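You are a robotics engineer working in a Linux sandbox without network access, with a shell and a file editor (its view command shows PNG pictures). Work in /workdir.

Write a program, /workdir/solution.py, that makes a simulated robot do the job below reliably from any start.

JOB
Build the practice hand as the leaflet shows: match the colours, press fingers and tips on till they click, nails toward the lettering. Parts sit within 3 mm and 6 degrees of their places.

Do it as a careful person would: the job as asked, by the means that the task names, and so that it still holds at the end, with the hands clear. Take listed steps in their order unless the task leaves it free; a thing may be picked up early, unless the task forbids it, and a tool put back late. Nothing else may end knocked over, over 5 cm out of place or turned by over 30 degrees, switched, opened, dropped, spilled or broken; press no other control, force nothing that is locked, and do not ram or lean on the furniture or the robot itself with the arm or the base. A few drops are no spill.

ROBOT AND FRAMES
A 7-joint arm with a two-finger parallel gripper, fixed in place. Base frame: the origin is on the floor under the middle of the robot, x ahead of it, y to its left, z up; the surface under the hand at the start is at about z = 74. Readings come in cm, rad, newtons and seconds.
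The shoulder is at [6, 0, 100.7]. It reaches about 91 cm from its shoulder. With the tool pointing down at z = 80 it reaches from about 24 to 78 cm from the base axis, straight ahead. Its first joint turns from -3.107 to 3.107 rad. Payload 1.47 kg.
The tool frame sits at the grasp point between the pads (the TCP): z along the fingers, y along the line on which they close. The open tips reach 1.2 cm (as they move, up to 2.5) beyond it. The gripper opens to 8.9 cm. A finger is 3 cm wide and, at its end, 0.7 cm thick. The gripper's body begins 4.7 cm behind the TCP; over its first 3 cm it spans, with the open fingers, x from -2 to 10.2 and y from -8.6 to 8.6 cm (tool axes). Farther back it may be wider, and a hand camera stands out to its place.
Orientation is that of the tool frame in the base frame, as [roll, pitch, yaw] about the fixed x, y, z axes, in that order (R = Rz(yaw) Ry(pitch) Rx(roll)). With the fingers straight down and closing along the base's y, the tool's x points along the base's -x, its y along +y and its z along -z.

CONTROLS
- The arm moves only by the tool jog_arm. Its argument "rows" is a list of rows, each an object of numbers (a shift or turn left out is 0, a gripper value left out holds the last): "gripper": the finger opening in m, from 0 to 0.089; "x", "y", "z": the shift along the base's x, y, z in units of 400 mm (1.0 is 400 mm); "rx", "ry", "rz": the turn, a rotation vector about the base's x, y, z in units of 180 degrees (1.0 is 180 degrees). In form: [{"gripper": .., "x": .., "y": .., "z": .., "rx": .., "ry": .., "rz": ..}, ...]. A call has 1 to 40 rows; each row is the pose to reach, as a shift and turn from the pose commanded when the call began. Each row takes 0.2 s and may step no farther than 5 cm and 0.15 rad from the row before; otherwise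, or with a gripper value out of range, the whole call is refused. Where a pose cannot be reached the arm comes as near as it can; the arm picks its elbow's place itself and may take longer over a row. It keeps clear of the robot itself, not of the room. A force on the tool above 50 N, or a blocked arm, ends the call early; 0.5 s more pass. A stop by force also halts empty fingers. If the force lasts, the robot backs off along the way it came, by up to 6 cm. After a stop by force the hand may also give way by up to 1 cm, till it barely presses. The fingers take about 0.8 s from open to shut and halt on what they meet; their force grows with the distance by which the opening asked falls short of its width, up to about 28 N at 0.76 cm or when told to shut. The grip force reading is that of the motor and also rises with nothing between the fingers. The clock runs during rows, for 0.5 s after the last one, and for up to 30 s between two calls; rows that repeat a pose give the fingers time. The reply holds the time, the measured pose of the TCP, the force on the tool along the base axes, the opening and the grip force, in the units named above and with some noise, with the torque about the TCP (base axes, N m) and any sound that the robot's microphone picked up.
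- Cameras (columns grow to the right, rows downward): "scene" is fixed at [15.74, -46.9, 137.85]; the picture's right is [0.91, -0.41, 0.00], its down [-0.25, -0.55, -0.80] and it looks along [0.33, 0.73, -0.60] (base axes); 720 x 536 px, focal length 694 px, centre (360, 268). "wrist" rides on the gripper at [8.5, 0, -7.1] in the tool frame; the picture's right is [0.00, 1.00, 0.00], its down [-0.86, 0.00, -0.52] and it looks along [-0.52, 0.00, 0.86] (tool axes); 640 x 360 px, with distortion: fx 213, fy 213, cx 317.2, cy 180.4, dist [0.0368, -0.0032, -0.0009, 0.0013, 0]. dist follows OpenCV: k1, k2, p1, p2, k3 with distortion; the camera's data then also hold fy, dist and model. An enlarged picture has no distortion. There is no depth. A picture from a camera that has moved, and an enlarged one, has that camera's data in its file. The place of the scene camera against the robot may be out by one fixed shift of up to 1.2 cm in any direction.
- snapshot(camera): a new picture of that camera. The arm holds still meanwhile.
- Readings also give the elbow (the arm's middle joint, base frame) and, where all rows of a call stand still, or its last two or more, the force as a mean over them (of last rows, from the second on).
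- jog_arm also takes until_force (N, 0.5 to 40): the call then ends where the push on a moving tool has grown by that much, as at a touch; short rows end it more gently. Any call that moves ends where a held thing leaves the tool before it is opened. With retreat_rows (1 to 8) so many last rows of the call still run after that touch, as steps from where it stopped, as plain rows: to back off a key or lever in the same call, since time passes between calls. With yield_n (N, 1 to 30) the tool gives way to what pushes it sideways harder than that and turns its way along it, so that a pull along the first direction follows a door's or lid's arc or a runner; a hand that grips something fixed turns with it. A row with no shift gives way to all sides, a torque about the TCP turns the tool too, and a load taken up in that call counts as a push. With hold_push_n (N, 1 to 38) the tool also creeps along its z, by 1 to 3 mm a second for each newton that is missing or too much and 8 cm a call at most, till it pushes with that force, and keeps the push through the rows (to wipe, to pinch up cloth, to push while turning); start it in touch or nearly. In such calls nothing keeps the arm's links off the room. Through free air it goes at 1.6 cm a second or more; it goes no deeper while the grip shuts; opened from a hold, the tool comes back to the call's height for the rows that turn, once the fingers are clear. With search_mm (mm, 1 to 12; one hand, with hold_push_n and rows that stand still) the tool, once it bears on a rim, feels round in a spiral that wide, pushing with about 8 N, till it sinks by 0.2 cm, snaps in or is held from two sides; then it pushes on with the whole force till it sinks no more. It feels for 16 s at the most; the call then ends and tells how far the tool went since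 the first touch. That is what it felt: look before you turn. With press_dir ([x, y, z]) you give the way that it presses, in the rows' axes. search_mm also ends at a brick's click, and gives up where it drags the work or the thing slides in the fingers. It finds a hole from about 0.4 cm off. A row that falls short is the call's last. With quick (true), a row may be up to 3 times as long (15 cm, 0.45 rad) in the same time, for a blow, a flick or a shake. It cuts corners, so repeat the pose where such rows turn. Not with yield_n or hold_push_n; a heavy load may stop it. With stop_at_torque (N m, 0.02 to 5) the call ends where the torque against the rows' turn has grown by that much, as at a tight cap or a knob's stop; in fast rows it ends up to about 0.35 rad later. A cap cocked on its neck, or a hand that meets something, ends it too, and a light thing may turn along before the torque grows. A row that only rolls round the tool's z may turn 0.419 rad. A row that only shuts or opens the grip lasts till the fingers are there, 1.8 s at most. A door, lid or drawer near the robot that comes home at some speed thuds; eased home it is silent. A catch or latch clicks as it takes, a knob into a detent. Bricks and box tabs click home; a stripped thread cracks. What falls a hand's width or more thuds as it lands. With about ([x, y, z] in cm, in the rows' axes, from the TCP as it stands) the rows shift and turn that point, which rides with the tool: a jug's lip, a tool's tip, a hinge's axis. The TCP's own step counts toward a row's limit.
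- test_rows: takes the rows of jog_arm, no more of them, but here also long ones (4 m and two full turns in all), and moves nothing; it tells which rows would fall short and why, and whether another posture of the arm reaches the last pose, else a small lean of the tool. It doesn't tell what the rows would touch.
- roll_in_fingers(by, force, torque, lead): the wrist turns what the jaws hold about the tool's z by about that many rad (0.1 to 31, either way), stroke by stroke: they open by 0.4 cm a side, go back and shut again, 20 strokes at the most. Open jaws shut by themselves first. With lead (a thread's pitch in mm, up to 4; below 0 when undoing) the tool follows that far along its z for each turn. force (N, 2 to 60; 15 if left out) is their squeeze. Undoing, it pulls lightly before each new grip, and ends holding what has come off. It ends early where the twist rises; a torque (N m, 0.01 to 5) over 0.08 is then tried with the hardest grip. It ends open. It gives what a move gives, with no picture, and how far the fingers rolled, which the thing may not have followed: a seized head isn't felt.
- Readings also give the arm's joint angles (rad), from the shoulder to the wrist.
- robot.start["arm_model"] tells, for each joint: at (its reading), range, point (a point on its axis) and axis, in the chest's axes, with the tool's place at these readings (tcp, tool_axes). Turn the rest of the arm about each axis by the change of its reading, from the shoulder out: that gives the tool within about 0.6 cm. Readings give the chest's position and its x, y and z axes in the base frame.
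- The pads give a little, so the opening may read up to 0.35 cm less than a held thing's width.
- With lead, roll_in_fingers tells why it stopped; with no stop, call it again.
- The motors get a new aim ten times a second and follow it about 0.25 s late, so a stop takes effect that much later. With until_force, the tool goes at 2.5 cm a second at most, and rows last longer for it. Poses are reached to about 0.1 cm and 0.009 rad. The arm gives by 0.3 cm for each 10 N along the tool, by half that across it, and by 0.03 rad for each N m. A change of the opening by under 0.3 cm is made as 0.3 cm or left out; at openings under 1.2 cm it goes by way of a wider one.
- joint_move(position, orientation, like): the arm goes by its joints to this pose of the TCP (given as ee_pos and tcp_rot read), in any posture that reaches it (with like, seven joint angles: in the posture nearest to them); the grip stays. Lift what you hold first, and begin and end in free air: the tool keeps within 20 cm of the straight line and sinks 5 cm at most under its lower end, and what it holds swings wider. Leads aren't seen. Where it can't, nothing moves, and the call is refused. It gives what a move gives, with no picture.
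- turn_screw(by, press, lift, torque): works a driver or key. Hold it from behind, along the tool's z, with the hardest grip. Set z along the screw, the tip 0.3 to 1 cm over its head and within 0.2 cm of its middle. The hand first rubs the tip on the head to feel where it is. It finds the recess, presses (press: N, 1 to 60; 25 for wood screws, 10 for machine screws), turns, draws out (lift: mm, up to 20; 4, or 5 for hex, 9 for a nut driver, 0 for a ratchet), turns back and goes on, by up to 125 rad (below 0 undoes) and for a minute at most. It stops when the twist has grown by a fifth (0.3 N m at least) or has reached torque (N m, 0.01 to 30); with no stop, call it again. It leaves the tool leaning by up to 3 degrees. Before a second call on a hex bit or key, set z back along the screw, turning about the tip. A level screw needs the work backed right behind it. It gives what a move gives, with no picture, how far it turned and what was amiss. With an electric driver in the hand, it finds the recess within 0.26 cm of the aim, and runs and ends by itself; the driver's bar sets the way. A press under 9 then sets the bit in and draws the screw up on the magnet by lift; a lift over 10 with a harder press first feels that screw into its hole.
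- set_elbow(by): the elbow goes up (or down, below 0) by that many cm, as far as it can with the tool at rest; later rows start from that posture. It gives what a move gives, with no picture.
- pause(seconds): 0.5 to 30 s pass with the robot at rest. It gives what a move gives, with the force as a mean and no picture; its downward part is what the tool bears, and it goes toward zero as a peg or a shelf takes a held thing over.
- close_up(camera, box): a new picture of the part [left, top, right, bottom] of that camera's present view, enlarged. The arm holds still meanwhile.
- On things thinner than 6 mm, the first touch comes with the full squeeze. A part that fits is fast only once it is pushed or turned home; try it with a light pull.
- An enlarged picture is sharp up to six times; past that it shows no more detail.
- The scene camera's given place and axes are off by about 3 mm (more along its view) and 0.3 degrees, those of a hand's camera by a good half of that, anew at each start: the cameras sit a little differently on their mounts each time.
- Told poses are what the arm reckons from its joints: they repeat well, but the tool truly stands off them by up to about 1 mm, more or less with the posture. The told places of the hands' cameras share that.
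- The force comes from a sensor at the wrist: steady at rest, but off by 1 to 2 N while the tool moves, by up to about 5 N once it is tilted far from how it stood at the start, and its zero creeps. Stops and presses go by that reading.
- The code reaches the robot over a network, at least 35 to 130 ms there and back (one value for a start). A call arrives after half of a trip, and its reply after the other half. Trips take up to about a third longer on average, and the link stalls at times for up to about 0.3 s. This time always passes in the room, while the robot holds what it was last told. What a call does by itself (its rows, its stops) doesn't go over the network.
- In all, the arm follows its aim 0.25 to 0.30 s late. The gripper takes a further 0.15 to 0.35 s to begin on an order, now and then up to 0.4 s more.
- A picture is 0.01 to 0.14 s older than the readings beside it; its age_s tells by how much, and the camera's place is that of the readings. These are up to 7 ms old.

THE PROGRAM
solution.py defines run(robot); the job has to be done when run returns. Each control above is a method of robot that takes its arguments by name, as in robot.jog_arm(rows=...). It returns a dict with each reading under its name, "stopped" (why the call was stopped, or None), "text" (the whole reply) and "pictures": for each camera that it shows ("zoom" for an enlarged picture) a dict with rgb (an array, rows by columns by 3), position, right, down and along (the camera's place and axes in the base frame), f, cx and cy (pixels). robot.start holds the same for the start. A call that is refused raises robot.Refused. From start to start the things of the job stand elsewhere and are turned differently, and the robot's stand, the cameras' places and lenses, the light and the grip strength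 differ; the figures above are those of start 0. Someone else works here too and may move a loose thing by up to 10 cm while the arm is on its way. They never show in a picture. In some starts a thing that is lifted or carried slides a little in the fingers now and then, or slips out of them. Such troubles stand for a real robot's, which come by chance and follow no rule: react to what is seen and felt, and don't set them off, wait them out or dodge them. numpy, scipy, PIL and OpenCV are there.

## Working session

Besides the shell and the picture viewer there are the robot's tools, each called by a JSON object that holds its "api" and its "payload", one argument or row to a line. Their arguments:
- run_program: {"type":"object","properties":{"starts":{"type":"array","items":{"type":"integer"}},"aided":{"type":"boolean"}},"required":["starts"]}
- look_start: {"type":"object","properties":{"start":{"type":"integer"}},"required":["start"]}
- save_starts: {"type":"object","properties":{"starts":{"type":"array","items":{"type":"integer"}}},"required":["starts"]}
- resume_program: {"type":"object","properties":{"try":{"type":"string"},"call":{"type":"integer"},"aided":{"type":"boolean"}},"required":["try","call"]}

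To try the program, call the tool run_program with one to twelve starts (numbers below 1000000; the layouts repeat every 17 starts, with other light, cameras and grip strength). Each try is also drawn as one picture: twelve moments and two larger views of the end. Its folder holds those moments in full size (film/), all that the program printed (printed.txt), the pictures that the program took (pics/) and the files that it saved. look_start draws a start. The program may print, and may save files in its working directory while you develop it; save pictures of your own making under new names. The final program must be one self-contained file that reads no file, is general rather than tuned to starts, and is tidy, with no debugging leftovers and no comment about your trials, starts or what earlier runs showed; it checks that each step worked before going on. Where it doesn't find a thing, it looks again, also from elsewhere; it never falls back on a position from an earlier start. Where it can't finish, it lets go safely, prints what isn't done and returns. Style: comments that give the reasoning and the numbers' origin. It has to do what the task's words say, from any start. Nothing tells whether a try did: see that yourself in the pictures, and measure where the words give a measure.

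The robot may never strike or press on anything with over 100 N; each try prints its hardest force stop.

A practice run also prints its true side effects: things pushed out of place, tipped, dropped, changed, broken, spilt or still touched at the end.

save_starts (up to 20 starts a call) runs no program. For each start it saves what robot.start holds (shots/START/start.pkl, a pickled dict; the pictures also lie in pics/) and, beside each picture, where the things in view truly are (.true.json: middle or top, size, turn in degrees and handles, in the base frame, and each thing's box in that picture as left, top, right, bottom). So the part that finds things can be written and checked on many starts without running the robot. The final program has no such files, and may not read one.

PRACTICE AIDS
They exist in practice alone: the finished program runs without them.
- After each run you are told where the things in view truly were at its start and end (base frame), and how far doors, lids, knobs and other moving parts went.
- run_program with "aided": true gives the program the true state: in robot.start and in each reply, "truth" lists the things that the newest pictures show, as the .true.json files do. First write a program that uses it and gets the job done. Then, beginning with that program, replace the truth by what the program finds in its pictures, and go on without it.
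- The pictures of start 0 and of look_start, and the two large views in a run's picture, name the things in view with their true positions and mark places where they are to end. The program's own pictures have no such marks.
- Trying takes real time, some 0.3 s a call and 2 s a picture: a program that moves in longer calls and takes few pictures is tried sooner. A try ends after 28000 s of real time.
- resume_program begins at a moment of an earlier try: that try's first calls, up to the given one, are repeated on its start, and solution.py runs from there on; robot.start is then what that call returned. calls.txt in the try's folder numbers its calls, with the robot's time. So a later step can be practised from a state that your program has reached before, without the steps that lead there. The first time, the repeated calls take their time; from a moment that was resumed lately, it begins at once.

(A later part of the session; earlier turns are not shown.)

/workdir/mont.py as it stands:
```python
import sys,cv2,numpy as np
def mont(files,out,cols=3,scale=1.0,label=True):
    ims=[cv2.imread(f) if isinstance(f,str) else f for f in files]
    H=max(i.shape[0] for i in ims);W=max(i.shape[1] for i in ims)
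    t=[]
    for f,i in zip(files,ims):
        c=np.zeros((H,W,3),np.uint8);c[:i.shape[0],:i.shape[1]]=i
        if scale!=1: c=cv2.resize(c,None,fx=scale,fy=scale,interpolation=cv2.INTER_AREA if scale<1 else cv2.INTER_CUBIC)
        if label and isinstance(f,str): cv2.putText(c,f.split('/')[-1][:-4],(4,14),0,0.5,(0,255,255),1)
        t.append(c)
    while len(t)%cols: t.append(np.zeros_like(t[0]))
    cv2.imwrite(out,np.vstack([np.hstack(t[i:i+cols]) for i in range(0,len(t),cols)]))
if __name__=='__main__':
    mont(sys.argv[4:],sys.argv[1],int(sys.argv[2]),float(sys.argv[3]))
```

```bash
cd /workdir && cat src/g_room.py src/h_plan.py
```

```text
# ---------------------------------------------------------------- room to move

def surface(pieces, spacing):
    """Points all over convex pieces, about so far apart."""
    points = []
    for corners in pieces:
        for triangle in corners[ConvexHull(corners).simplices]:
            n = int(np.linalg.norm(triangle - np.roll(triangle, 1, 0), axis=1).max() / spacing) + 1
            i, j = np.triu_indices(n + 1)
            points.append(np.column_stack([i, j - i, n - j]) @ triangle / n)
    points = np.vstack(points)
    first = np.unique(np.round(points / (0.8 * spacing)), axis=0, return_index=True)[1]
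    return np.vstack([points[first], *pieces]).astype(np.float32)


@functools.lru_cache(maxsize=None)
def hand_points(millimetres):
    opening = millimetres / 10
    return np.vstack([surface(jaws_solid(opening).corners, 0.3), surface(hand_pieces(opening), 0.8)])


def hand_at(tool, opening):
    return carry(tool, hand_points(round(10 * opening)))


class Clutter:
    """Height maps of the floor (table and boards) and of what stands on it.  What clears them
    at some pose can also come straight down to that pose."""
    CELL = 0.125
    MARGINS = (0.125, 0.25, 0.5, 1.0, 2.0)

    def __init__(self, things, boards, level):
        corners = np.vstack([carry(pose, solid.points) for solid, pose in things + boards] or [Z])
        self.corner = corners.min(0)[:2] - 10
        self.count = 8 * (1 + (corners.max(0)[:2] + 10 - self.corner).astype(int))
        self.floor = self.widen(self.draw(boards, level), 2)
        self.tops, top, done = [], self.draw(things, 0), 0
        for cells in (round(margin / self.CELL) for margin in self.MARGINS):
            top, done = self.widen(top, cells - done), cells
            self.tops.append(top)
        # For the arm's links: cells of 1 cm, widened by 7 cm in all.
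        self.coarse = self.widen(np.maximum(top[::8, ::8], self.floor[::8, ::8]), 5)

    def draw(self, things, ground):
        heights = np.full(self.count, ground, np.float32)
        for solid, pose in things:
            for corners, planes in zip(solid.corners, solid.planes):
                corners, planes = carry(pose, corners), planes @ inverse(pose)
                cells = (corners[:, :2] - self.corner) / self.CELL - 0.5
                low = cells.min(0).astype(int)
                mask = np.zeros(cells.max(0).astype(int) + 2 - low, np.uint8)
                hull = cv2.convexHull(np.round(16 * (cells - low)[:, ::-1]).astype(np.int32))
                i, j = (np.argwhere(cv2.fillConvexPoly(mask, hull, 1, shift=4)) + low).T
                places = np.column_stack([self.corner + self.CELL * (np.column_stack([i, j]) + 0.5),
                                          np.zeros(len(i)), np.ones(len(i))])
                roofs = planes[planes[:, 2] > 0.3]
                top = np.min(-places @ roofs.T / roofs[:, 2], axis=1, initial=corners[:, 2].max())
                heights[i, j] = np.maximum(heights[i, j], top)
        return heights

    @staticmethod
    def widen(heights, cells):
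        for i in range(cells):      # squares and crosses in turn make nearly a disc
            heights = cv2.dilate(heights, cv2.getStructuringElement(
                cv2.MORPH_RECT if i % 2 == 0 else cv2.MORPH_CROSS, (3, 3)))
        return heights

    def cells(self, points):
        return tuple(np.clip((points[:, :2] - self.corner) / self.CELL, 0, self.count - 1).astype(int).T)

    def gap(self, points):
        """The least height of the points over the floor."""
        return np.min(points[:, 2] - self.floor[self.cells(points)])

    def room(self, points):
        """The widest of the margins that all the points keep from the things."""
        cells, kept = self.cells(points), 0.0
        for margin, top in zip(self.MARGINS, self.tops):
            if np.any(points[:, 2] < top[cells] + margin):
                break
            kept = margin
        return kept

    def spares(self, chain, joints):
        """Whether the wrist and the forearm, 6.5 cm in radius at most, keep clear."""
        tool, points, _ = chain.forward(joints)
        line = np.vstack([carry(tool, [[0, 0, -22], [0, 0, -25]]), np.linspace(points[4], points[3], 9)])
        i, j = self.cells(line)
        return np.all(line[:, 2] > self.coarse[i // 8, j // 8] + 7.5)


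class World:
    """What is known to stand on the table."""

    def __init__(self):
        self.level = 74.0
        self.parts = make_parts()
        self.base, self.ring, self.palm = self.parts[:3]
        self.base.built = True
        self.boards, self.fixtures = [], []
        self.marks = []           # points that are known to be on the table

    def things(self, without=None):
        return self.fixtures + [(part.solid, part.pose) for part in self.parts
                                if part.pose is not None and part is not without]

    def clutter(self, without=None):
        return Clutter(self.things(without), self.boards, self.level)

    def floor(self, points):
        """The height of what a part would lie on at each point: table, board or base."""
        heights = np.full(np.shape(points)[:-1], self.level)
        for solid, pose in self.boards:
            on = np.all(np.abs(carry(inverse(pose), points)[..., :2]) < solid.points.max(0)[:2], axis=-1)
            heights = np.where(on, self.level + BOARD_THICK, heights)
        if self.base.pose is not None:
            out = np.linalg.norm(carry(inverse(self.base.pose), points)[..., :2] / BASE_SIZE[:2], axis=-1)
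            dome = np.interp(out, (0.4, 1), (BASE_CROWN, BASE_SIZE[2]))
            heights = np.where(out < 1, self.level + dome, heights)
        return heights

    def settle(self, part, pose, eye):
        """A loose part's pose, slid along the line of sight till it rests on the floor."""
        sight = part.centre(pose) - eye
        poses = [shift(rise * sight / sight[2]) @ pose for rise in sorted(np.arange(-2, 2, 0.1), key=abs)]

        def misfit(pose):
            points = carry(pose, part.solid.points)
            return max(0.15, abs(np.min(points[:, 2] - self.floor(points))))
        return min(poses, key=misfit)

    def host(self, part):
        """What a part goes onto."""
        if part.kind == "tip":
            return next(p for p in self.parts if p.kind == "finger" and p.colour == part.colour)
        return self.palm if part.kind == "finger" else self.base

    def move(self, part, pose):
        """Notes a part's new pose; what is built onto it goes along."""
        for other in self.parts[1:]:
            if other.built and part.built and self.host(other) is part:
                self.move(other, pose @ inverse(part.pose) @ other.pose)
        part.pose = pose

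    def depth(self, part):
        """How far the post or the peg stands up from a part's seat."""
        ring = POST[2] - BASE_CROWN
        return dict(ring=ring, palm=ring - RING_SIZE[2]).get(part.kind, PEG_HEIGHT)

    def seat(self, part):
        """The pose that a part is to have, on its host as that stands now."""
        if part.kind in ("ring", "palm"):
            return self.base.pose @ shift(0, 0, BASE_CROWN + RING_SIZE[2] * (part.kind == "palm"))
        palm = self.palm.pose if self.palm.built else self.seat(self.palm)
        x, z = PALM_PEGS[part.colour]
        seat = palm @ shift(x, 0, z)
        if part.kind == "tip":
            finger = self.host(part)
            top = (finger.pose if finger.built else seat) @ shift(0, 0, FINGER_LENGTH[part.colour])
            seat = frame(seat[:3, :3], top[:3, 3])
        return seat


# ---------------------------------------------------------------- planning

# use: "fit" goes on to the seat; "stand" sets a lying part upright; "shift" moves it as it is.
Grasp = namedtuple("Grasp", "merit use tool held width opening joints", defaults=(None, None))


def pinches(pose, line, across, leans, depths):
    """Ways to pinch a part along a line in it (two ends), the jaws closing along across:
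    (tool, lean, length of the line between the pads).  The pads' lower corner goes so deep
    under the line's middle; the hand leans to either side, its camera up or down."""
    line = carry(pose, np.linspace(*line, 21))
    length = np.linalg.norm(line[-1] - line[0])
    up = pose[:3, 2] if abs(pose[2, 2]) > 0.7 else np.cross(pose[:3, 2], across)
    up = unit(up) * np.sign(up[2])
    grip = frame(np.column_stack([np.cross(across, up), across, up]), line[10])
    places = np.arange(-length / 2 - 0.5, length / 2 + 2.6, 0.25)
    for side, lean, x, depth in itertools.product((0, 180), leans, places, depths):
        tips = grip @ turn(Z, side) @ shift(x, 0, -depth) @ turn(Y, lean) @ shift(-1.58, 0, 0) @ DOWN
        local = carry(inverse(tips), line)
        # The rubber ends 1.1 mm short of the jaw; another 1.5 mm are for errors.
        covered = length * np.mean((np.abs(local[:, 0]) < 1.3) & (local[:, 2] < -0.26))
        if covered > 0.4:
            for camera in (0, 180):
                yield tips @ turn(Z, camera), lean, covered


def drop(held, opening):
    """How far a part falls from a hand that stands it up and goes down till it touches."""
    return max(0.0, -hand_at(inverse(held), opening)[:, 2].min())


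def grasps(part, pose, aside=0.0):
    """All ways to take a part at a pose, whatever is around it, the best first.
    aside: how far along the part's x the pads are to lie when it is fitted."""
    found, lies = [], abs(pose[2, 2]) < 0.7

    def add(merit, use, tips, width, pose=pose):
        tool = tips @ shift(0, 0, -jaw_tip(width))
        found.append(Grasp(merit, use, tool, inverse(tool) @ pose, width))

    def add_lying(line, across, width, leans, depths, fall):
        for tips, lean, covered in pinches(pose, line, across, leans, depths):
            add(min(covered, 1.5) - 0.02 * lean - 4, "shift", tips, width)
            if angle(tips[:3, 2], -pose[:3, 2]) < 71:
                falls = drop(found[-1].held, width)
                if falls < fall:
                    add(min(covered, 1.1) - 0.8 * falls / fall, "stand", tips, width)

    if part.kind in ("finger", "tip"):
        if part.kind == "finger":
            width, top = sum(FINGER_RADII[part.colour]) + 0.06, FINGER_LENGTH[part.colour] - 0.1
        else:       # a tip narrows from 1.7 cm up; its nail stands out to one side
            width, top = 2 * TIP_RADIUS[part.colour] + NAIL_RISE, 1.7
        if lies:
            add_lying((0.1 * Z, top * Z), unit(np.cross(Z, pose[:3, 2])), width,
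                      (0, 12, 25, 30, 36, 45), (0.9, 0.75, 0.6), 0.9)
            return sorted(found, key=lambda g: -g.merit)
        # In the hand the jaws must close from front to back, or the neighbours are in the way.
        low = max(0.3, top - 3.4)
        middle = -NAIL_RISE / 2 * (part.kind == "tip")
        for yaw in range(0, 360, 15):
            turned = pose @ turn(Z, yaw)
            if part.kind == "finger" or yaw == 0:
                for camera in (0, 180):
                    add(0, "fit", turned @ tool_pose((aside, middle, low), camera), width, turned)
            for lean in (0, 25):
                add(-3 - 0.02 * lean, "shift", turned @ tool_pose((0, 0, low + 0.03 * lean), 0, -lean), width)
    elif part.kind == "ring":
        for axis in (1, 0):
            for tips, lean, covered in pinches(pose, (0.35 * Z, 1.1 * Z), pose[:3, axis],
                                               (0, 15, 30, 40, 50, 58), (0.55, 0.7)):
                off = abs(carry(inverse(tips), carry(pose, 0.7 * Z))[0])
                if off < 1.0:
                    for merit, use in ((0, "fit"), (-3, "shift")):
                        add(merit + covered - 0.02 * lean - 0.3 * off + 0.2 * axis, use, tips,
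                            2 * RING_SIZE[axis])
    else:
        pegs, pegs_width = (9.1 * Z, 9.9 * Z), 2 * (PALM_PEGS["purple"][0] + PEG_RADIUS)
        if lies:
            add_lying(pegs, pose[:3, 0], pegs_width, (55, 60, 65), (0.7, 0.85, 1.0), 0.3)
            add_lying((0.1 * Z, 1.4 * Z), pose[:3, 0], 2 * PALM_PROFILE[0][1], (25, 35, 45), (0.6, 0.9), 1.5)
        else:
            for yaw, lean in itertools.product((0, 180), (0, 10, 20, 30, 40, -10, -20, -30, -40)):
                tips = pose @ tool_pose((0, 0, 7.0), yaw, lean) @ shift(0, 0, 2.0)
                add(-0.03 * abs(lean), "fit", tips, 3.2)
                add(-0.03 * abs(lean) - 3, "shift", tips, 3.2)
            for tips, lean, covered in pinches(pose, pegs, pose[:3, 0], (0, 15, 25, 35, 45), (0.35, 0.5)):
                add(covered - 0.02 * lean - 4.5, "shift", tips, pegs_width)
    return sorted(found, key=lambda g: -g.merit)


class Planner:
    """Finds postures, paths, grasps and free places."""

    def __init__(self, arm, world):
        self.arm, self.chain, self.world = arm, arm.chain, world

    def bearing(self, point):
        return heading(point - self.chain.shoulder)

    def distance(self, point):
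        return np.linalg.norm((point - self.chain.shoulder)[:2])

    def posture(self, tool, clutter, guess=None, slack=0.0):
        """Easy joint angles for a pose, with the arm clear of the table and of its own stand;
        or None."""
        ahead = np.radians(self.bearing(tool[:3, 3]))
        if np.linalg.norm(carry(tool, -24.7 * Z) - self.chain.shoulder) > 73:      # the links' length
            return None
        guesses = [[ahead, 0.5, 0, 1.5, roll, 1.1, 0] for roll in (0, 1.5, -1.5)]
        for start in guesses if guess is None else [guess]:
            joints = self.chain.solve(tool, start)
            if (joints is not None and self.chain.easy(joints, slack) and clutter.spares(self.chain, joints)
                    and self.distance(self.chain.forward(joints)[1][4]) > 18):
                return joints

    def load(self, tool, opening, cargo):
        """The points of the hand and of what it holds, given as (solid, pose in the tool)."""
        points = hand_at(tool, opening)
        return np.vstack([points, carry(tool @ cargo[1], cargo[0].points)]) if cargo else points

    def above(self, tool, opening, cargo, clutter, least):
        """The lowest pose over one, by least or more, from which the hand is free to travel."""
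        for rise in np.arange(least, 30):
            points = self.load(shift(rise * Z) @ tool, opening, cargo)
            if clutter.room(points) >= 1 and clutter.gap(points) > 1.5:
                break
        return shift(rise * Z) @ tool

    def reach(self, tool, opening, cargo, clutter):
        """The posture for a pose that the arm can also come down to; or None."""
        joints = self.posture(tool, clutter)
        if joints is not None and self.posture(self.above(tool, opening, cargo, clutter, 5),
                                               clutter, joints) is not None:
            return joints

    def leg(self, start, end, clutter, cargo, opening):
        """The tool's poses, a row apart, while the joints turn evenly from one (pose, joint
        angles) to another; or None if that way is not clear."""
        change = end[1] - start[1]
        shares = np.linspace(0, 1, 4 + int(np.abs(change[:6]).max() / 0.04 + abs(change[6]) / 0.2))
        errors = [pose[:3, 3] - self.chain.forward(joints)[0][:3, 3] for pose, joints in (start, end)]

        def at(share):
            error = (1 - share) * errors[0] + share * errors[1]
            return shift(error) @ self.chain.forward(start[1] + share * change)[0]

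        tools = [at(share) for share in shares]
        for share, tool in zip(shares[1:-1], tools[1:-1]):
            # The margin grows with the distance from the ends.
            spare = min(2.0, 0.4 * apart(tool, start[0]), 0.4 * apart(tool, end[0]))
            points = self.load(shift(-spare * Z) @ tool, opening, cargo)
            if (clutter.room(points) < 0.5 or clutter.gap(points) < 0.8
                    or not clutter.spares(self.chain, start[1] + share * change)):
                return None
        rows = np.cumsum([0] + [max(apart(a, b) / 4.0, twist(a, b) / 7) for a, b in zip(tools, tools[1:])])
        marks = np.linspace(0, rows[-1], int(rows[-1]) + 2)[1:-1]
        # The arm lags and would cut the corner at the end: it gets a row to catch up.
        return [at(share) for share in np.interp(marks, rows, shares)] + [end[0]] * 2

    def route(self, goal, joints, clutter, cargo, opening):
        """The poses of a clear way to a goal, as low as it may be: up, across and down."""
        ends = ((self.arm.aim, self.arm.joints), (goal, joints))
        for height in min(self.arm.tool[2, 3], goal[2, 3]) + np.array([0, 4, 8, 12, 17, 23, 30, 38]):
            stops = [ends[0]]
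            for tool, angles in ends:
                rise = height - tool[2, 3]
                inward = unit((self.chain.shoulder - tool[:3, 3]) * [1, 1, 0])
                for back in (0, 0.3 * rise, 0.7 * rise) * bool(rise > 1):
                    raised = shift(rise * Z + back * inward) @ tool
                    there = self.chain.solve(raised, angles)
                    if there is not None and abs(there[6] - angles[6]) < 1 and self.chain.easy(there, 0.1):
                        stops.append((raised, there))
                        break
            stops.append(ends[1])
            poses = []
            for start, end in zip(stops, stops[1:]):
                leg = self.leg(start, end, clutter, cargo, opening)
                if leg is None:
                    break
                poses += leg
            else:
                return poses[:-1]

    def viewpoint(self, target, yaw, slant, distance, off, clutter, cargo=None, screens=()):
        """A free pose and posture with the camera at a distance from a target, as near as may be
        to a yaw and to a slant of its line of sight (toward the camera's side).  That line runs
        at least off degrees from the fingers' direction, and past the screens."""
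        wishes = itertools.product(range(-180, 180, 15), (0, 12, 24, 36, 48, -12, -24, -36, -48), (0, 5, 11))
        for turned, slanted, more in sorted(wishes, key=lambda w: abs(w[0]) / 40 + abs(w[1] - slant) / 25 + w[2] / 6):
            # The picture begins at -9 degrees; beyond 24 a held thing may be in the way.
            tool = tool_pose((0, 0, 0), yaw + turned, np.clip(0, off - slanted, 24 - slanted))
            sight = (turn(Z, yaw + turned) @ turn(Y, -slanted))[:3, 2]
            eye = target + (distance + more) * sight
            tool = shift(eye - self.arm.camera(tool)[:3, 3]) @ tool
            points = self.load(tool, self.arm.opening, cargo)
            if (clutter.room(points) >= 2 and clutter.gap(points) > 2
                    and first_met(screens, eye, -sight[None])[0][0] > distance + more - 1.2):
                joints = self.posture(tool, clutter)
                if joints is not None:
                    return tool, joints

    def seats(self, part, held, clutter):
        """The tool poses and postures that put a held part in its seat, the handiest first."""
        found = []
        for yaw in (0, 180) if part.kind == "ring" else (0,):
            tool = self.world.seat(part) @ turn(Z, yaw) @ inverse(held)
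            joints = self.posture(tool, clutter)
            over = shift(6 * Z) @ tool
            if (joints is not None and self.posture(over, clutter, joints) is not None
                    and clutter.room(hand_at(shift(9 * Z * (part.kind in ("finger", "tip"))) @ tool, 5)) > 0):
                found.append((tool, joints))
        return sorted(found, key=lambda t: abs(t[1][6]))

    def aside(self, part):
        """The pads are nearly as wide as the gap between two neighbours: keep off a tall one."""
        if part.kind not in ("finger", "tip"):
            return 0.0
        seat = self.world.seat(part)
        tall = [carry(inverse(seat), p.pose[:3, 3])[0] for p in self.world.parts[3:] if p.built
                and p.colour != part.colour and carry(p.pose, p.solid.points)[:, 2].max() > seat[2, 3] + 0.3]
        tall += [2.0] * (part.colour == "red")          # the palm stands beside the thumb
        return -0.25 * sum({np.sign(x) for x in tall if abs(x) < 2.6})

    def grasp(self, part, pose=None, uses=("fit", "stand", "shift"), like=None, within=180, clutter=None):
        """The best grasp that has room, is in reach and leads on; or None.  Of good ones it takes
        one that is turned little from the pose like, and by within degrees at most."""
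        misses, pose = (part.misses, part.pose) if pose is None else ([], pose)
        clutter = clutter or self.world.clutter(part)
        own = Clutter([(part.solid, pose)], [], 0)
        fair, postures = [], {}
        for grasp in grasps(part, pose, self.aside(part)):
            if fair and grasp.merit < max(g.merit for g in fair):
                break
            turned = 0 if like is None else twist(like, grasp.tool)
            shut = hand_at(grasp.tool, grasp.width)
            if grasp.use not in uses or turned > within or clutter.gap(shut) < 0.1:
                continue
            room, opening = 0, None
            for gap in (0.6, 0.4, 0.28):
                wide = min(grasp.width + 2 * gap + 0.4 * (part.kind == "palm"), 8.8)
                points = hand_at(grasp.tool, wide)
                free = min(clutter.room(points), clutter.room(shut), own.room(points), gap - 0.1)
                if free > room and clutter.gap(points) > 0.1:
                    room, opening = free, wide
            if not room:
                continue
            key = (grasp.use == "fit", *np.round(grasp.tool[:3, :2].ravel(), 2))
            if key not in postures:
                joints = self.reach(grasp.tool, opening, None, clutter)
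                leads_on = joints is not None and (grasp.use != "fit" or self.seats(part, grasp.held, clutter))
                postures[key] = joints if leads_on else None
            joints = postures[key]
            if joints is not None:
                missed = sum(twist(miss, grasp.tool) < 4 and apart(miss, grasp.tool) < 0.45 for miss in misses)
                cost = (1.5 * (0.5 - room) + 1.5 * missed + 0.003 * turned + 0.02 * abs(joints[6])
                        + 0.5 * max(0, 1.0 - joints[3]) + 0.5 * max(0, 0.6 - joints[5]))
                fair.append(grasp._replace(merit=grasp.merit - cost, opening=opening, joints=joints))
        return max(fair, key=lambda g: g.merit, default=None)

    def spots(self, part, clutter, radius, near):
        """Flat, free places on the table, the most suitable first."""
        marks = np.array(self.world.marks)[:, :2]
        hull = ConvexHull(marks).equations
        places = block(*(np.arange(a, b, 1.5) for a, b in zip(marks.min(0), marks.max(0))), (0,))
        found = []
        for place in places:
            inside = -np.max(hull[:, :2] @ place[:2] + hull[:, 2])
            away = self.distance(place)
            if inside > radius and 34 < away < 66:
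                place[2] = self.world.floor(place)
                foot, wide = (place + oval(0, r, count=12) for r in (radius, radius + 1.0))
                level = np.all(self.world.floor(wide) == place[2])
                room = min(clutter.room(place + 2.1 * Z + oval(0, r, count=16)) for r in (0, radius, radius + 1))
                if level and room >= 1 and clutter.room(np.vstack([place, foot, wide]) + 0.3 * Z) >= 0.25:
                    found.append((0.05 * np.linalg.norm(place - near) + 0.1 * max(0, away - 54) - 0.5 * room
                                  - 0.2 * min(inside, 8), place))
        return [place for _, place in sorted(found, key=lambda t: t[0])]

    def landing(self, part, grasp, shunned=()):
        """Where to set a held part down: the tool's pose and posture there, or None."""
        clutter = self.world.clutter(part)
        if grasp.use == "stand" or abs((grasp.tool @ grasp.held)[2, 2]) > 0.7:
            attitude = np.eye(4)
        else:       # it stays lying, but level
            was = grasp.tool @ grasp.held
            attitude = turn(unit(np.cross(was[:3, 2], Z)), angle(was[:3, 2], Z) - 90) @ frame(was[:3, :3])
        shape = carry(attitude, part.solid.points)
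        lowest = shape[shape[:, 2] < shape[:, 2].min() + 0.5]
        middle = np.append((lowest.min(0) + lowest.max(0))[:2] / 2, shape[:, 2].min())
        radius = np.linalg.norm((lowest - middle)[:, :2], axis=1).max() + 0.7
        attitude = shift(-middle) @ attitude
        falls = drop(grasp.held, grasp.width) if grasp.use == "stand" else 0.0
        tried = list(shunned)
        for place in self.spots(part, clutter, radius, self.arm.tool[:3, 3]):
            if any(np.linalg.norm(place - other) < 2.5 for other in tried):
                continue
            tried.append(place)
            ways = []
            for yaw in range(0, 360, 15):
                pose = upright(place, yaw) @ attitude
                tool = shift(falls * Z) @ pose @ inverse(grasp.held)
                points = self.load(tool, min(grasp.width + 1.2, 8.8), (part.solid, grasp.held))
                if clutter.room(points) >= 1 and clutter.gap(points) > -0.3:
                    joints = self.reach(tool, grasp.width, (part.solid, grasp.held), clutter)
                    if joints is not None:
                        ways.append((np.abs(joints - self.arm.joints) @ [2, 2, 1, 2, 1, 1, 0.5], pose, tool, joints))
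            for _, pose, tool, joints in sorted(ways, key=lambda t: t[0])[:5]:
                # The part may turn a little as it is let go, and must still be good to take.
                if all(self.grasp(part, upright(place, more) @ shift(-place) @ pose, ("fit", "stand"),
                                  clutter=clutter) for more in (-10, 10)):
                    return tool, joints
```

```bash
cd /workdir && cat src/i_scout.py src/j_build.py
```

```text
# ---------------------------------------------------------------- going about and looking

class Trouble(Exception):
    """A step did not go as planned."""


class Scout:
    """Moves the hand about and keeps what is known of the world up to date."""
    TOUCH = 4.0       # newtons: twice the error of the force reading in motion
    SURE = 0.62       # a right fit finds 0.75 of its edges or more, a wrong one under 0.6
    GONE = 0.35       # where a part is no more, next to none of its edges are found

    def __init__(self, robot):
        self.arm, self.world = Arm(robot), World()
        self.plan = Planner(self.arm, self.world)
        self.holds = self.grasp = None          # the part in the jaws, and how it is held

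    def cargo(self):
        return self.holds and (self.holds.solid, self.grasp.held)

    def approach(self, goal, opening=None):
        """Goes straight to a pose near things, and stops at a touch."""
        self.arm.jog(goal, opening=opening, step=0.5, until_force=self.TOUCH + 1)
        if self.arm.reply["stopped"] or apart(self.arm.tool, goal) > 0.3:
            raise Trouble(self.arm.reply["stopped"] or "the arm falls short")

    def rise(self, clutter, least=0):
        """Goes straight up till the hand is free to travel."""
        goal = self.plan.above(self.arm.aim, self.arm.opening, self.cargo(), clutter, least)
        if apart(goal, self.arm.aim) > 0.1:
            self.arm.jog(goal, step=2.0)

    def travel(self, goal, joints, clutter, opening=None):
        arm = self.arm
        self.rise(clutter)
        widest = max(arm.opening, opening or 0)
        poses = None if joints is None else self.plan.route(goal, joints, clutter, self.cargo(), widest)
        if poses is None:
            raise Trouble("no clear way")
        arm.jog(*poses, opening=opening)
        TRACE("travelled", len(poses), joints, arm.joints - joints)
        if arm.reply["stopped"] or apart(arm.tool, goal) > 0.5 or twist(arm.tool, goal) > 3:
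            raise Trouble(arm.reply["stopped"] or "the arm falls short")

    def hover(self, tool, joints, least, opening=None):
        """Travels to a place straight over a pose, higher by least or more."""
        clutter = self.world.clutter()
        goal = self.plan.above(tool, opening or self.arm.opening, self.cargo(), clutter, least)
        self.travel(goal, self.plan.posture(goal, clutter, joints, 0.1), clutter, opening)

    def face(self, target, yaw, slant, distance, off, screens=(), clutter=None):
        """Brings the camera to a viewpoint."""
        clutter = clutter or self.world.clutter()
        found = self.plan.viewpoint(target, yaw, slant, distance, off, clutter, self.cargo(), screens)
        if found is None:
            raise Trouble("no viewpoint")
        self.travel(*found, clutter)

    def overlook(self, point):
        """Looks down on a point from over the height of the leaflet, whatever stands around."""
        point = np.append(point[:2], self.world.level)
        sky = Clutter([], [], self.world.level + 27)
        self.rise(self.world.clutter() if self.world.boards else sky)
        self.face(point, self.plan.bearing(point) + 180, 0, 42.5, 20, clutter=sky)
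        return self.arm.view(point, 100)

    def tiles(self, point):
        """Views of 42 by 60 cm about a point, at 15 pixels to the cm."""
        yaw = heading(self.arm.tool[:3, 0])
        return [self.arm.view(carry(upright(point, yaw), place), 12)
                for place in block((-9, 9), (-9, 9), (0,))]

    def close_view(self, part, pose=None):
        return self.arm.view(part.centre(pose), 1.1 * part.solid.radius + 0.4)

    def sweep(self, near):
        """Places to search from, all round the robot, the nearest to a point first."""
        bearing = self.plan.bearing(near)
        return [carry(upright(self.plan.chain.shoulder, bearing + more), 55 * X)
                for more in (0, 35, -35, 70, -70)]

    def survey(self):
        """Finds the boards, the base, the leaflet and all the parts."""
        arm, world = self.arm, self.world
        views = [View(picture, camera_pose(picture)) for picture in (arm.lenses["scene"],)]
        views.append(arm.view(carry(arm.tool, 30 * Z), 100))
        for view in views:
            view.balance()
        seen = [points.mean(0) for view in views
                for points in patches(view, "board", world.level + BOARD_THICK, 60, 600)]
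        seen = [point for point in seen if 25 < self.plan.distance(point) < 95]
        middle = [(np.min(seen, 0) + np.max(seen, 0)) / 2] if seen else []
        wide, calibrated = [], False
        for point in middle + seen + self.sweep(arm.tool[:3, 3]):
            wide.append(self.overlook(point))
            arm.gains = arm.gains * wide[-1].balance()
            if not calibrated:
                calibrated = arm.calibrate()
                arm.grip(8.9)
            boards = find_boards(wide, world.level)
            if all(pose is not None for pose in boards):
                break
        else:
            raise Trouble("the boards are not to be seen")
        TRACE("calibrated", calibrated, arm.mount_error[:3, 3], arm.gains)
        places = [pose[:3, 3] for pose in boards]
        tiles = [arm.view((places[0] + places[1]) / 2, 13)]
        for place in sorted(places, key=self.plan.distance, reverse=True):
            for side in (-8, 8):        # two viewpoints tell heights
                wide.append(self.overlook(carry(upright(place, self.plan.bearing(place)), side * Y)))
                tiles += self.tiles(place)
        for board, pose in zip(BOARDS, boards):
            solid = board_solid(board[0])
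            pose = face_pins(board, fit(solid, pose, tiles, flat(pose, 0.05))[0], tiles)
            world.boards.append((solid, pose))
            world.fixtures.append((pins_solid(*board[1:]), pose))
            world.marks.extend(carry(pose, solid.points))
        if not self.recognise(world.base, tiles + wide):
            self.seek(world.base, (places[0] + places[1]) / 2)
        leaflet = find_leaflet(wide, world.base.pose)
        if leaflet is None:
            raise Trouble("the leaflet is not to be seen")
        world.fixtures.append((leaflet_solid(), leaflet))
        world.marks.extend(carry(leaflet, [[-21, 0, 0], [21, 0, 0]]))
        # A finger's peg may pass for a nail, but not the other way round: tips come last.
        for part in sorted(world.parts[1:], key=lambda p: p.kind == "tip"):
            self.recognise(part, tiles)
        for part in world.parts[1:]:
            if part.pose is None:
                self.seek(part, places[part.kind in ("ring", "palm")])
        world.marks.extend(part.centre() for part in world.parts)
        TRACE("survey", views=tiles + wide)

    def recognise(self, part, views):
        """Searches views for a part; tells whether it was found."""
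        world = self.world
        others = [thing for thing in world.things(part) if part is not world.base or thing in world.fixtures]
        floor = world.level + (part is not world.base) * BOARD_THICK / 2
        found = search(part, views, floor, others)
        TRACE("recognise", part, found)
        if not found or found[0][0] < self.SURE:
            return False
        pose = found[0][1]
        if not part.built:
            # From one viewpoint the distance is known least.
            rested = world.settle(part, pose, views[0].eye)
            rested, quality = fit(part.solid, rested, views, resting(part, rested, 0.1), others)
            TRACE("rested", part, quality, rested[:3, 3] - pose[:3, 3])
            pose = rested if quality > found[0][0] - 0.1 else pose
        if part is world.base:
            side = lettering(pose, views)
            TRACE("lettering", side)
            if abs(side) < 0.05:
                return False
            pose = pose @ turn(Z, 180 * (side < 0))
        world.move(part, pose)
        return True

    def seek(self, part, near):
        """Searches for a part: about a point first, then all over the table."""
        world = self.world
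        if not part.built:
            part.pose = None
        around = [carry(upright(near, self.plan.bearing(near)), offset)
                  for offset in ((0, 0, 0), (-8, 14, 0), (-8, -14, 0))]
        for point in around + [pose[:3, 3] for _, pose in world.boards] + self.sweep(near):
            wide = self.overlook(point)
            if self.recognise(part, self.tiles(np.append(point[:2], world.level)) + [wide]):
                return
        raise Trouble(f"the {part.name} is not to be seen")

    def confirm(self, part, views, prior=None, least=SURE):
        """Fits a part anew where it is thought to be; tells whether it is there."""
        pose, quality = fit(part.solid, part.pose, views, prior or resting(part, part.pose, 0.25),
                            self.world.things(part) + self.carried())
        TRACE("confirm", part, pose, quality, views=views)
        if quality >= self.SURE:
            self.world.move(part, pose)
        return quality >= least

    def carried(self):
        return [(self.holds.solid, self.arm.tool @ self.grasp.held)] if self.holds else []

    def look_over(self, part, yaw):
        """Looks down on a loose part and on those around it."""
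        world, centre = self.world, part.centre()
        self.face(centre, yaw, 0, 16 + 2 * part.solid.radius, 14, world.things(part))
        close, around = self.close_view(part), [self.arm.view(centre, radius) for radius in (6.5, 13)]
        lost = [] if self.confirm(part, [close]) else [part]
        for other in world.parts[1:]:
            if other is not part and other.pose is not None and not other.built:
                views = [view for view in around if in_sight(other, view, world.things(other))]
                if views and not self.confirm(other, views[:1], near(other.pose, 0.2, 5), self.GONE):
                    lost.append(other)
        places = [other.centre() for other in lost]
        for other in lost:
            other.pose = None
        for other in lost:
            self.recognise(other, around + [close])
        for other, place in zip(lost, places):
            if other.pose is None:
                self.seek(other, place)
        if part in lost:
            raise Trouble(f"the {part.name} has moved")


# ---------------------------------------------------------------- building

def in_jaws(part, tool, held, play):
    """A prior for a held part.  The pads centre it and keep it square to them; between them it
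    may have slid or swung by play times the usual error, and a round part may have rolled."""
    back, pinch = inverse(tool), carry(inverse(held), 1.5 * Z)

    def prior(pose):
        moved = carry(back @ pose, pinch) - 1.5 * Z
        turned = np.degrees(cv2.Rodrigues((back @ pose @ inverse(held))[:3, :3])[0][:, 0])
        rolled = turned @ held[:3, 2] * (part.kind in ("finger", "tip"))
        turned = (turned - rolled * held[:3, 2]) / [1, play, 1]
        return np.hstack([moved / [0.05 * play, 0.05, 0.05 * play], turned, rolled / (1 + play)])
    return prior


class Builder(Scout):
    """Takes the parts and puts them together."""

    def grips(self):
        """Whether the opening fits the held part; the pads give by up to 0.35 cm."""
        return -0.6 < self.arm.opening - self.grasp.width < 0.35

    def check_grip(self):
        """Measures how the part sits in the jaws."""
        arm, part = self.arm, self.holds
        if not self.grips():
            raise Trouble(f"the {part.name} is not in the jaws")
        guess = arm.tool @ self.grasp.held
        view = self.close_view(part, guess)
        pose, quality = fit(part.solid, guess, [view], in_jaws(part, arm.tool, self.grasp.held, 1),
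                            reaches=(0.25, 0.15, 0.1, 0.08))
        TRACE("held", part, pose, quality, guess, views=[view])
        if quality < 0.75:
            slid, better = fit(part.solid, guess, [view], in_jaws(part, arm.tool, self.grasp.held, 8),
                               reaches=(0.9, 0.7, 0.5, 0.35, 0.2, 0.12, 0.08))
            TRACE("held", part, slid, better, guess, views=[view])
            if better > max(quality + 0.15, self.SURE):
                pose, quality = slid, better
        if quality > self.SURE:
            self.grasp = self.grasp._replace(held=inverse(arm.tool) @ pose)

    def let_go(self):
        """Opens the jaws a little, notes where the part is and draws the hand up from it."""
        part, grasp = self.holds, self.grasp
        part.pose, part.misses = self.arm.tool @ grasp.held, []
        self.holds = self.grasp = None
        self.arm.grip(max(self.arm.opening, grasp.width) + 1.0)
        self.rise(self.world.clutter(), 2)

    def close_on(self, part, grasp):
        """Comes down on a part from straight over it, and grips it."""
        arm = self.arm
        arm.jog(self.plan.above(grasp.tool, grasp.opening, None, self.world.clutter(), 2), opening=grasp.opening)
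        arm.jog(grasp.tool, step=0.5, until_force=self.TOUCH)
        if arm.reply["stopped"]:
            if arm.tool[2, 3] - grasp.tool[2, 3] > 0.25:
                raise Trouble(f"the hand touched something over the {part.name}")
            arm.jog(shift(0.08 * Z) @ arm.tool)         # off the floor
        arm.grip(0.0)
        held = inverse(arm.tool) @ grasp.tool @ grasp.held
        held[1, 3] = grasp.held[1, 3]           # the jaws centre it
        self.holds, self.grasp = part, grasp._replace(held=held)
        if not self.grips():
            self.holds = self.grasp = None
            arm.grip(grasp.opening)
            raise Trouble(f"the jaws missed the {part.name}")

    def take(self, part, uses=("fit", "stand", "shift")):
        """Picks a part up; tells whether there was room to."""
        plan = self.plan
        grasp = plan.grasp(part, uses=uses)
        self.look_over(part, heading(-grasp.tool[:3, 0]) if grasp else plan.bearing(part.centre()) + 180)
        grasp = plan.grasp(part, uses=uses, like=grasp and grasp.tool)
        if grasp is None:
            return False
        TRACE("grasp", part, grasp)
        try:
            self.hover(grasp.tool, grasp.joints, 2, grasp.opening)
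            if not self.confirm(part, [self.close_view(part)], near(part.pose, 0.08, 2)):
                raise Trouble(f"the {part.name} has moved")
            better = plan.grasp(part, uses=(grasp.use,), like=grasp.tool, within=20)
            if better is None:
                raise Trouble(f"too little room to take the {part.name} that way")
            grasp = better
            TRACE("grasp", part, grasp)
            self.close_on(part, grasp)
        except Trouble:
            part.misses.append(grasp.tool)
            raise
        part.pose = None
        self.rise(self.world.clutter(), 2)
        self.check_grip()
        return True

    def make_room(self, part):
        """Picks up a loose part that is in the way of another."""
        loose = [other for other in self.world.parts if other is not part and not other.built
                 and other.pose is not None and np.linalg.norm(other.centre() - part.centre()) < 14]
        for other in sorted(loose, key=lambda other: np.linalg.norm(other.centre() - part.centre())):
            if self.plan.grasp(other, uses=("stand", "shift")) and self.take(other, ("stand", "shift")):
                return
        raise Trouble(f"no way to take the {part.name}")

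    def set_down(self):
        """Puts the held part on a free place, upright if that is what it was taken for."""
        arm, part = self.arm, self.holds
        landing = self.plan.landing(part, self.grasp._replace(tool=arm.tool))
        if landing is None:
            raise Trouble(f"no place for the {part.name}")
        tool, joints = landing
        wanted = tool @ self.grasp.held
        self.hover(tool, joints, 2)
        self.check_grip()
        tool = wanted @ inverse(self.grasp.held)
        arm.jog(shift(1.2 * Z) @ tool)
        arm.jog(shift(-1.5 * Z) @ tool, step=0.3, until_force=self.TOUCH - 1)
        TRACE("set down", arm.tool[:3, 3] - tool[:3, 3])
        self.let_go()

    def look_at_host(self, part, yaw):
        """Looks down on the place where a part is to go.  Returns the view."""
        world = self.world
        host, top = world.host(part), carry(world.seat(part), world.depth(part) * Z)
        self.face(top, yaw, 0, 15, 4, world.things())
        wide = self.arm.view(world.base.centre(), 10)
        if not self.confirm(world.base, [wide], near(world.base.pose, 0.15, [0.1, 0.1, 1])):
            self.seek(world.base, world.base.centre())
            raise Trouble("the base has moved")
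        return self.arm.view(top, 3.5 if host.kind == "finger" else 6.5)

    def press(self, part):
        """Pushes the held part down, harder step by step, till it clicks; then eases off."""
        arm = self.arm
        for newtons in (12, 19, 26, 32, 38):
            if not arm.clicks:
                arm.push(newtons)
                TRACE("pushed", newtons, (arm.tool @ self.grasp.held - self.world.seat(part))[:3, 3], arm.clicks)
        arm.push(3, 8)
        TRACE("eased", (arm.tool @ self.grasp.held - self.world.seat(part))[:3, 3], arm.clicks)
        part.home = arm.clicks > 0

    def mount(self):
        """Puts the held part on its seat."""
        arm, plan, world, part = self.arm, self.plan, self.world, self.holds
        host, depth = world.host(part), world.depth(part)

        def seat():
            seats = plan.seats(part, self.grasp.held, world.clutter())
            if not seats:
                self.grasp = self.grasp._replace(use="shift")
                raise Trouble(f"the seat of the {part.name} is out of reach")
            return min(seats, key=lambda s: twist(s[0], arm.tool))

        def sharp(cm):
            return near(host.pose, cm, [0.4, 0.4, 1])

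        def left():
            return arm.tool[2, 3] - tool[2, 3]

        top = self.look_at_host(part, heading(-seat()[0][:3, 0]))
        self.confirm(host, [top], sharp([0.2, 0.2, 0.05]))
        self.hover(*seat(), depth + 1)
        self.check_grip()
        view = arm.view(carry(world.seat(part), depth * Z), 3.5 if host.kind == "finger" else 5)
        if not self.confirm(host, [view], sharp(0.06), self.GONE):
            raise Trouble(f"the {host.name} has moved")
        tool = seat()[0]
        self.approach(shift((depth + 0.4) * Z) @ tool)
        TRACE("over", views=[arm.view(carry(world.seat(part), depth * Z), 2.5)])
        arm.clicks = 0
        arm.jog(shift(-0.3 * Z) @ tool, step=0.3, until_force=self.TOUCH + 1)
        TRACE("slid", arm.tool[:3, 3] - tool[:3, 3])
        if left() > depth - 0.35:        # it bears on the rim
            arm.push(10, 2, search_mm=3)
            TRACE("searched", arm.tool[:3, 3] - tool[:3, 3])
        if left() > depth - 0.35 or not self.grips():
            raise Trouble(f"the {part.name} does not go on")
        if part.kind in ("finger", "tip"):
            self.press(part)
        else:
            if left() > 0.2:
                arm.push(10)
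                arm.push(2)
            if left() > 0.3:
                raise Trouble(f"the {part.name} sticks on the post")
            part.home = True
        self.let_go()
        part.pose, part.built = world.seat(part), True

    def inspect(self, part):
        """Looks at a part that was built in.  Returns how it stands against its seat, as a
        pose in the seat's frame."""
        world = self.world
        if part.kind != "ring":
            self.confirm(part, [self.close_view(part)], near(part.pose, [0.1, 0.1, 0.3], [1, 1, 5]))
            TRACE("seated", part)
        if part.kind == "tip":
            self.face(part.centre(), heading(-self.arm.tool[:3, 0]), 0, 14, 4)
            self.confirm(part, [self.close_view(part)], near(part.pose, [0.15, 0.15, 0.1], [1, 1, 10]))
            TRACE("seated", part)
        return inverse(world.seat(part)) @ part.pose

    def build(self, part):
        for attempt in range(12):
            TRACE("build", part, attempt)
            try:
                if not self.holds:
                    if part.pose is None:
                        self.seek(part, self.arm.tool[:3, 3])
                    if not self.take(part):
                        self.make_room(part)
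                if self.grasp.use == "fit":
                    self.mount()
                    self.inspect(part)
                    return
                self.set_down()
            except (Trouble, self.arm.robot.Refused) as trouble:
                print(trouble)
                if self.holds and not self.grips():
                    self.holds = self.grasp = None
        raise Trouble(f"the {part.name} is not built in")


def run(robot):
    builder = Builder(robot)
    builder.survey()
    for part in builder.world.parts[1:]:
        builder.build(part)
```

```bash
cd /workdir && cat exp/trace.py off.py dev.py; ls runs; ls exp; nproc; free -g
```

```text
# ======== development harness
import pickle, os, time, traceback, glob
NAMES=lambda p:{'base':'hand base','ring':'wrist ring','palm':'plastic palm'}.get(p.kind) or ('plastic thumb' if p.name=='red finger' else p.colour+(' pegged finger' if p.kind=='finger' else ' nailed fingertip'))
KNOWN=('stopped','time_s','ee_pos','tcp_rot','wrist_force','ft_torque','opening','grip_force','joint angles','elbow','chest position','chest axes','text','truth','pictures',"joints allow a turn about the tool's z of")
class G: n=0; truth={}; b=None; log=None; t=0; k=0
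def R(x,d=2): return '['+' '.join(('%.'+str(d)+'f')%v for v in np.ravel(x))+']'
def LOG(*a):
    G.log.write('%d t%.0f '%(G.n,G.t)+' '.join(R(x) if isinstance(x,np.ndarray) else '%.2f'%x if isinstance(x,float) else str(x) for x in a)+'\n'); G.log.flush()
class Spy:
    def __init__(s,robot): s.robot,s.start,s.Refused=robot,robot.start,robot.Refused
    def __getattr__(s,name):
        def call(**kw):
            try: r=getattr(s.robot,name)(**kw)
            except s.Refused as e: G.n+=1; LOG('  REFUSED',name,e,{k:R(v) for k,v in kw.items() if k!='rows'},R(G.b.arm.joints)); raise
            G.n+=1; G.t=r.get('time_s',G.t)
            for t in r.get('truth') or []: G.truth[t['name']]=dict(t,n=G.n)
            if 'ee_pos' in r:
                o={k:v for k,v in kw.items() if k not in('rows','position','orientation','like','press_dir')}
                LOG('  .',name[:3],len(kw.get('rows',[])) or '',o or '',R(r['ee_pos']),'F',R(r['wrist_force'],1),'o',r['opening'],r['grip_force'],R(r['ft_torque']) if 'hold_push_n' in kw else '',(r['stopped'] or '').replace('the force on the tool changed by as much as was asked','FORCE').split(';')[0][:80],{k:v for k,v in r.items() if k not in KNOWN and not k.startswith('stop') and k!='mean force'} or '')
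                if 'search_mm' in kw: LOG('   text',r['text'][:400].replace('\n',' | '))
            return r
        return call
def vs_truth(part,pose):
    t=G.truth.get(NAMES(part))
    if not t: return ''
    return 'T(%d) d%s tilt %.0f/%d yaw %.0f/%d'%(G.n-t['n'],R(part.centre(pose)-t['centre']),angle(pose[:3,2],Z),t['tilt'],heading(pose[:3,0]),t['yaw'])
def overlay(views,things,tag):
    os.makedirs('ov',exist_ok=True)
    for j,v in enumerate(views):
        im=np.clip(v.rgb[:,:,::-1],0,255).astype(np.uint8).copy()
        for i,(so,T) in enumerate(things):
            try: P,n,c=outline(so,T,v,[t for k,t in enumerate(things) if k!=i])
            except Exception: continue
            for p in v.project(carry(T,P)): im[int(p[1]),int(p[0]):int(p[0])+2]=(255,255,0)
        cv2.imwrite('ov/%04d_%s_%d.jpg'%(G.n,tag.replace(' ','-'),j),im)
def keep(tag,**kw):
    os.makedirs('fits',exist_ok=True); G.k+=1
    kw['views']=[dict(jpg=cv2.imencode('.jpg',np.clip(v.raw[:,:,::-1],0,255).astype(np.uint8),[1,97,cv2.IMWRITE_JPEG_SAMPLING_FACTOR,cv2.IMWRITE_JPEG_SAMPLING_FACTOR_444])[1],f=v.f,c=v.centre,pose=v.pose,hand=getattr(v,'hand_at',None)) for v in kw['views']]
    pickle.dump(dict(kw,state=state(),truth=G.truth),open('fits/%04d_%d_%s.pkl'%(G.n,G.k,tag.replace(' ','-')),'wb'))
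_vi=View.__init__
def _init(s,picture,pose,gains=(1,1,1),hand=()):
    _vi(s,picture,pose,gains,hand); s.raw=picture['rgb']
    if hand and G.b: s.hand_at=(G.b.arm.opening,G.b.arm.tool)
View.__init__=_init
def state():
    b=G.b; w=b.world
    return dict(parts=[{k:v for k,v in vars(p).items() if k not in('solid','probes')} for p in w.parts],boards=[p for _,p in w.boards],fixtures=[p for _,p in w.fixtures],marks=w.marks,
        mount=b.arm.mount_error,gains=b.arm.gains,holds=b.holds and b.holds.name,grasp=b.grasp and tuple(b.grasp),tool=b.arm.tool,joints=b.arm.joints,opening=b.arm.opening,n=G.n)
def restore(b,st):
    w=b.world
    for p,d in zip(w.parts,st['parts']): vars(p).update(d)
    w.boards=[(board_solid(B[0]),P) for B,P in zip(BOARDS,st['boards'])]
    w.fixtures=list(zip([pins_solid(*B[1:]) for B in BOARDS]+[leaflet_solid()],st['fixtures'])); w.marks=st['marks']
    b.arm.mount_error,b.arm.gains=st['mount'],st['gains']
    b.holds=next((p for p in w.parts if p.name==st['holds']),None); b.grasp=st['grasp'] and Grasp(*st['grasp'])
def TRACE(tag,*a,views=()):
    b=G.b; w=b.world
    if tag=='recognise':
        p,f=a; LOG(tag,p.name,[round(q,2) for q,P in f],vs_truth(p,f[0][1]) if f else '')
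    elif tag=='confirm':
        p,P,q=a; LOG(tag if views[0].scale(p.centre())>35 or q<0.7 else 'cfm',p.name,'q',q,'v%d'%len(views),'moved',p.centre(P)-p.centre(),'%.1f'%twist(P,p.pose),vs_truth(p,P))
        if views[0].scale(p.centre())>25 or q<0.7:
            overlay(views[-1:],[(p.solid,P)]+w.things(p)+b.carried(),'c_'+p.name); keep('c_'+p.name,name=p.name,pose=P,views=views)
    elif tag=='held':
        p,P,q,g=a; T=b.arm.tool; LOG(tag,p.name,'q',q,'slid',T[:3,:3].T@(p.centre(P)-p.centre(g)),'turned',R(np.degrees(T[:3,:3].T@rotvec(P@inverse(g))),1),vs_truth(p,P))
        overlay(views,[(p.solid,P)],'h_'+p.name); keep('h_'+p.name,name=p.name,pose=P,views=views)
    elif tag=='grasp':
        p,g=a; LOG(tag,p.name,g.use,'merit',float(g.merit),'lean %.0f'%angle(g.tool[:3,2],-Z),'camz %.2f'%g.tool[2,0],'w',float(g.width),'open',float(g.opening),'q',R(g.joints,1))
    elif tag=='seated':
        p=a[0]; d=inverse(w.seat(p))@p.pose; LOG(tag,p.name,d[:3,3],R(np.degrees(rotvec(d)),1),vs_truth(p,p.pose))
    elif tag=='build':
        LOG('==== build',a[0].name,a[1],'cpu %.0f'%time.process_time()); os.makedirs('state',exist_ok=True); pickle.dump(state(),open('state/%d.pkl'%G.n,'wb'))
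    elif tag=='travelled':
        LOG('cfm' if abs(a[2]).max()<0.3 else '',tag,a[0],R(a[1],1),R(a[2],1))
    else:
        LOG(tag,*[x.name if isinstance(x,Part) else x for x in a])
        if views:
            overlay(views,w.things()+w.boards*(tag=='survey')+b.carried(),tag)
            if tag=='survey': keep(tag,views=views)
_print=print
def print(*a):
    if G.log is not __import__('sys').stdout and G.log: LOG('PRINT',*a)
    _print(*a)
_bi=Builder.__init__
def _binit(s,robot):
    _bi(s,robot); G.b=s
    if RESUME:
        restore(s,pickle.load(open('/workdir/runs/%s/state/%d.pkl'%RESUME,'rb'))); s.survey=lambda:None; G.n=RESUME[1]
Builder.__init__=_binit
_bb=Builder.build
def _build(s,part):
    if STOP and part.name==STOP: TRACE('build',part,0); raise SystemExit
    if not part.built: _bb(s,part)
Builder.build=_build
_run=run
def run(robot):
    G.log=open('log.txt','w')
    if RESUME:
        st=pickle.load(open('/workdir/runs/%s/start.pkl'%RESUME[0],'rb')); robot.start['arm_model']=st['arm_model']; now=dict(robot.start); robot.start.update(st)
    pickle.dump(dict(robot.start),open('start.pkl','wb'))
    spy=Spy(robot)
    if RESUME:
        _an=Arm.__init__
        def _ainit(s,r): _an(s,r); s.note(robot.jog_arm(rows=[dict(z=0.0)]))
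        Arm.__init__=_ainit
    try: _run(spy)
    except SystemExit: pass
    except Exception: LOG(traceback.format_exc()); _print(traceback.format_exc()[-600:])
    LOG('END cpu %.0f'%time.process_time())
# offline access to a run's saved state
import sys,types,pickle,glob,os
src=open('/workdir/sol.py').read()+open('/workdir/exp/trace.py').read()+"STOP=None\nRESUME=None\n"
exec(compile(src,'sol+trace','exec'),globals())
from mont import mont
class Fake:
    Refused=RuntimeError
    def __init__(s,run): s.start=pickle.load(open(f'/workdir/runs/{run}/start.pkl','rb'))
def builder(run,st):
    G.log=sys.stdout
    b=Builder(Fake(run))
    if not isinstance(st,dict): st=pickle.load(open(f'/workdir/runs/{run}/state/{st}.pkl','rb'))
    restore(b,st); b.arm.tool,b.arm.joints,b.arm.opening=st['tool'],st['joints'],st['opening']; return b
def part(b,name): return next(p for p in b.world.parts if p.name==name)
def views_of(d):
    return [View(dict(rgb=cv2.imdecode(v['jpg'],1)[:,:,::-1],f=v['f'],cx=v['c'][0],cy=v['c'][1]),v['pose'],d['state']['gains'],[(jaws_solid(v['hand'][0]),v['hand'][1])] if v['hand'] else []) for v in d['views']]
def fitfile(run,pat):
    f=sorted(glob.glob(f'/workdir/runs/{run}/fits/{pat}*'))[-1]; d=pickle.load(open(f,'rb')); G.truth=d['truth']; return builder(run,d['state']),views_of(d),d
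def draw(v,things,others=()):
    im=np.clip(v.rgb[:,:,::-1],0,255).astype(np.uint8).copy()
    for i,(so,T) in enumerate(things):
        try: P,n,c=outline(so,T,v,[t for k,t in enumerate(things) if k!=i]+list(others))
        except Exception: continue
        for p in v.project(carry(T,P)): im[int(p[1]),int(p[0]):int(p[0])+2]=(255,255,0)
    return im
PAL=dict(red=(0,0,255),orange=(0,128,255),green=(0,200,0),blue=(255,60,0),purple=(200,0,160),gold=(0,255,255),board=(130,130,40),skin=(200,190,255),wood=(30,60,90),white=(255,255,255),black=(60,60,60))
def classes(view):
    S=np.stack([view.share(c) for c in PAL]); im=np.array(list(PAL.values()),np.uint8)[S.argmax(0)]; im[S.max(0)<0.5]=0; return im
np.set_printoptions(precision=2,suppress=True,linewidth=200)
import pickle,sys,time
import sol
from sol import *
from mont import mont
def V(l,gains=(1,1,1)):
    p=l['pic'] if 'pic' in l else l
    R=np.array([p['right'],p['down'],p['along']]).T; u,_,vt=np.linalg.svd(R)
    return View(p,frame(u@vt,p['position']),gains)
def load(run): return pickle.load(open(f'runs/{run}/log.pkl','rb'))
def draw(view,things,others=(),up=1,crop=None):
    im=np.clip(view.rgb[:,:,::-1],0,255).astype(np.uint8)
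    im=cv2.resize(im,None,fx=up,fy=up,interpolation=cv2.INTER_CUBIC)
    for i,(s,T) in enumerate(things):
        try: P,n,c=outline(s,T,view,[t for j,t in enumerate(things) if j!=i]+list(others))
        except Exception as e: continue
        for p,cc in zip(view.project(carry(T,P))*up,c):
            im[int(p[1]),int(p[0])]=(255,255,0) if cc in('skin','black','gold','board') else (255,255,255)
            if up>1 or True: im[int(p[1]),min(int(p[0])+1,im.shape[1]-1)]=im[int(p[1]),int(p[0])]
    return im
PAL=dict(red=(0,0,255),orange=(0,128,255),green=(0,200,0),blue=(255,60,0),purple=(200,0,160),gold=(0,255,255),board=(130,130,40),skin=(200,190,255),wood=(30,60,90),white=(255,255,255),black=(60,60,60))
def classes(view):
    S=np.stack([view.share(c) for c in PAL]); im=np.array(list(PAL.values()),np.uint8)[S.argmax(0)]; im[S.max(0)<0.5]=0; return im
import json,glob
def truth(s):
    T={}
    for f in glob.glob(f'/workdir/shots/{s}/pics/*.true.json'):
        d=json.load(open(f)); d=d if isinstance(d,list) else d.get('things',d)
        for t in d: T[t['name']+(str(int(t['size'][0])) if 'board' in t['name'] else '')]=t
    return T
002_start16
003_start0
004_start0
005_start0
006_start13
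007_start15
007_start2
007_start4
007_start8
008_start0
011_start0
011_start9
012_start0
013_start0
013_start9
014_start0
014_start9
015_start9
016_start0
016_start9
017_start0
018_start0
e1.py
e2.py
e3.py
e4.py
e5.py
lib.py
lib2.py
trace.py
2
               total        used        free      shared  buff/cache   available
Mem:               3           0           3           0           0           3
Swap:              0           0           0
```

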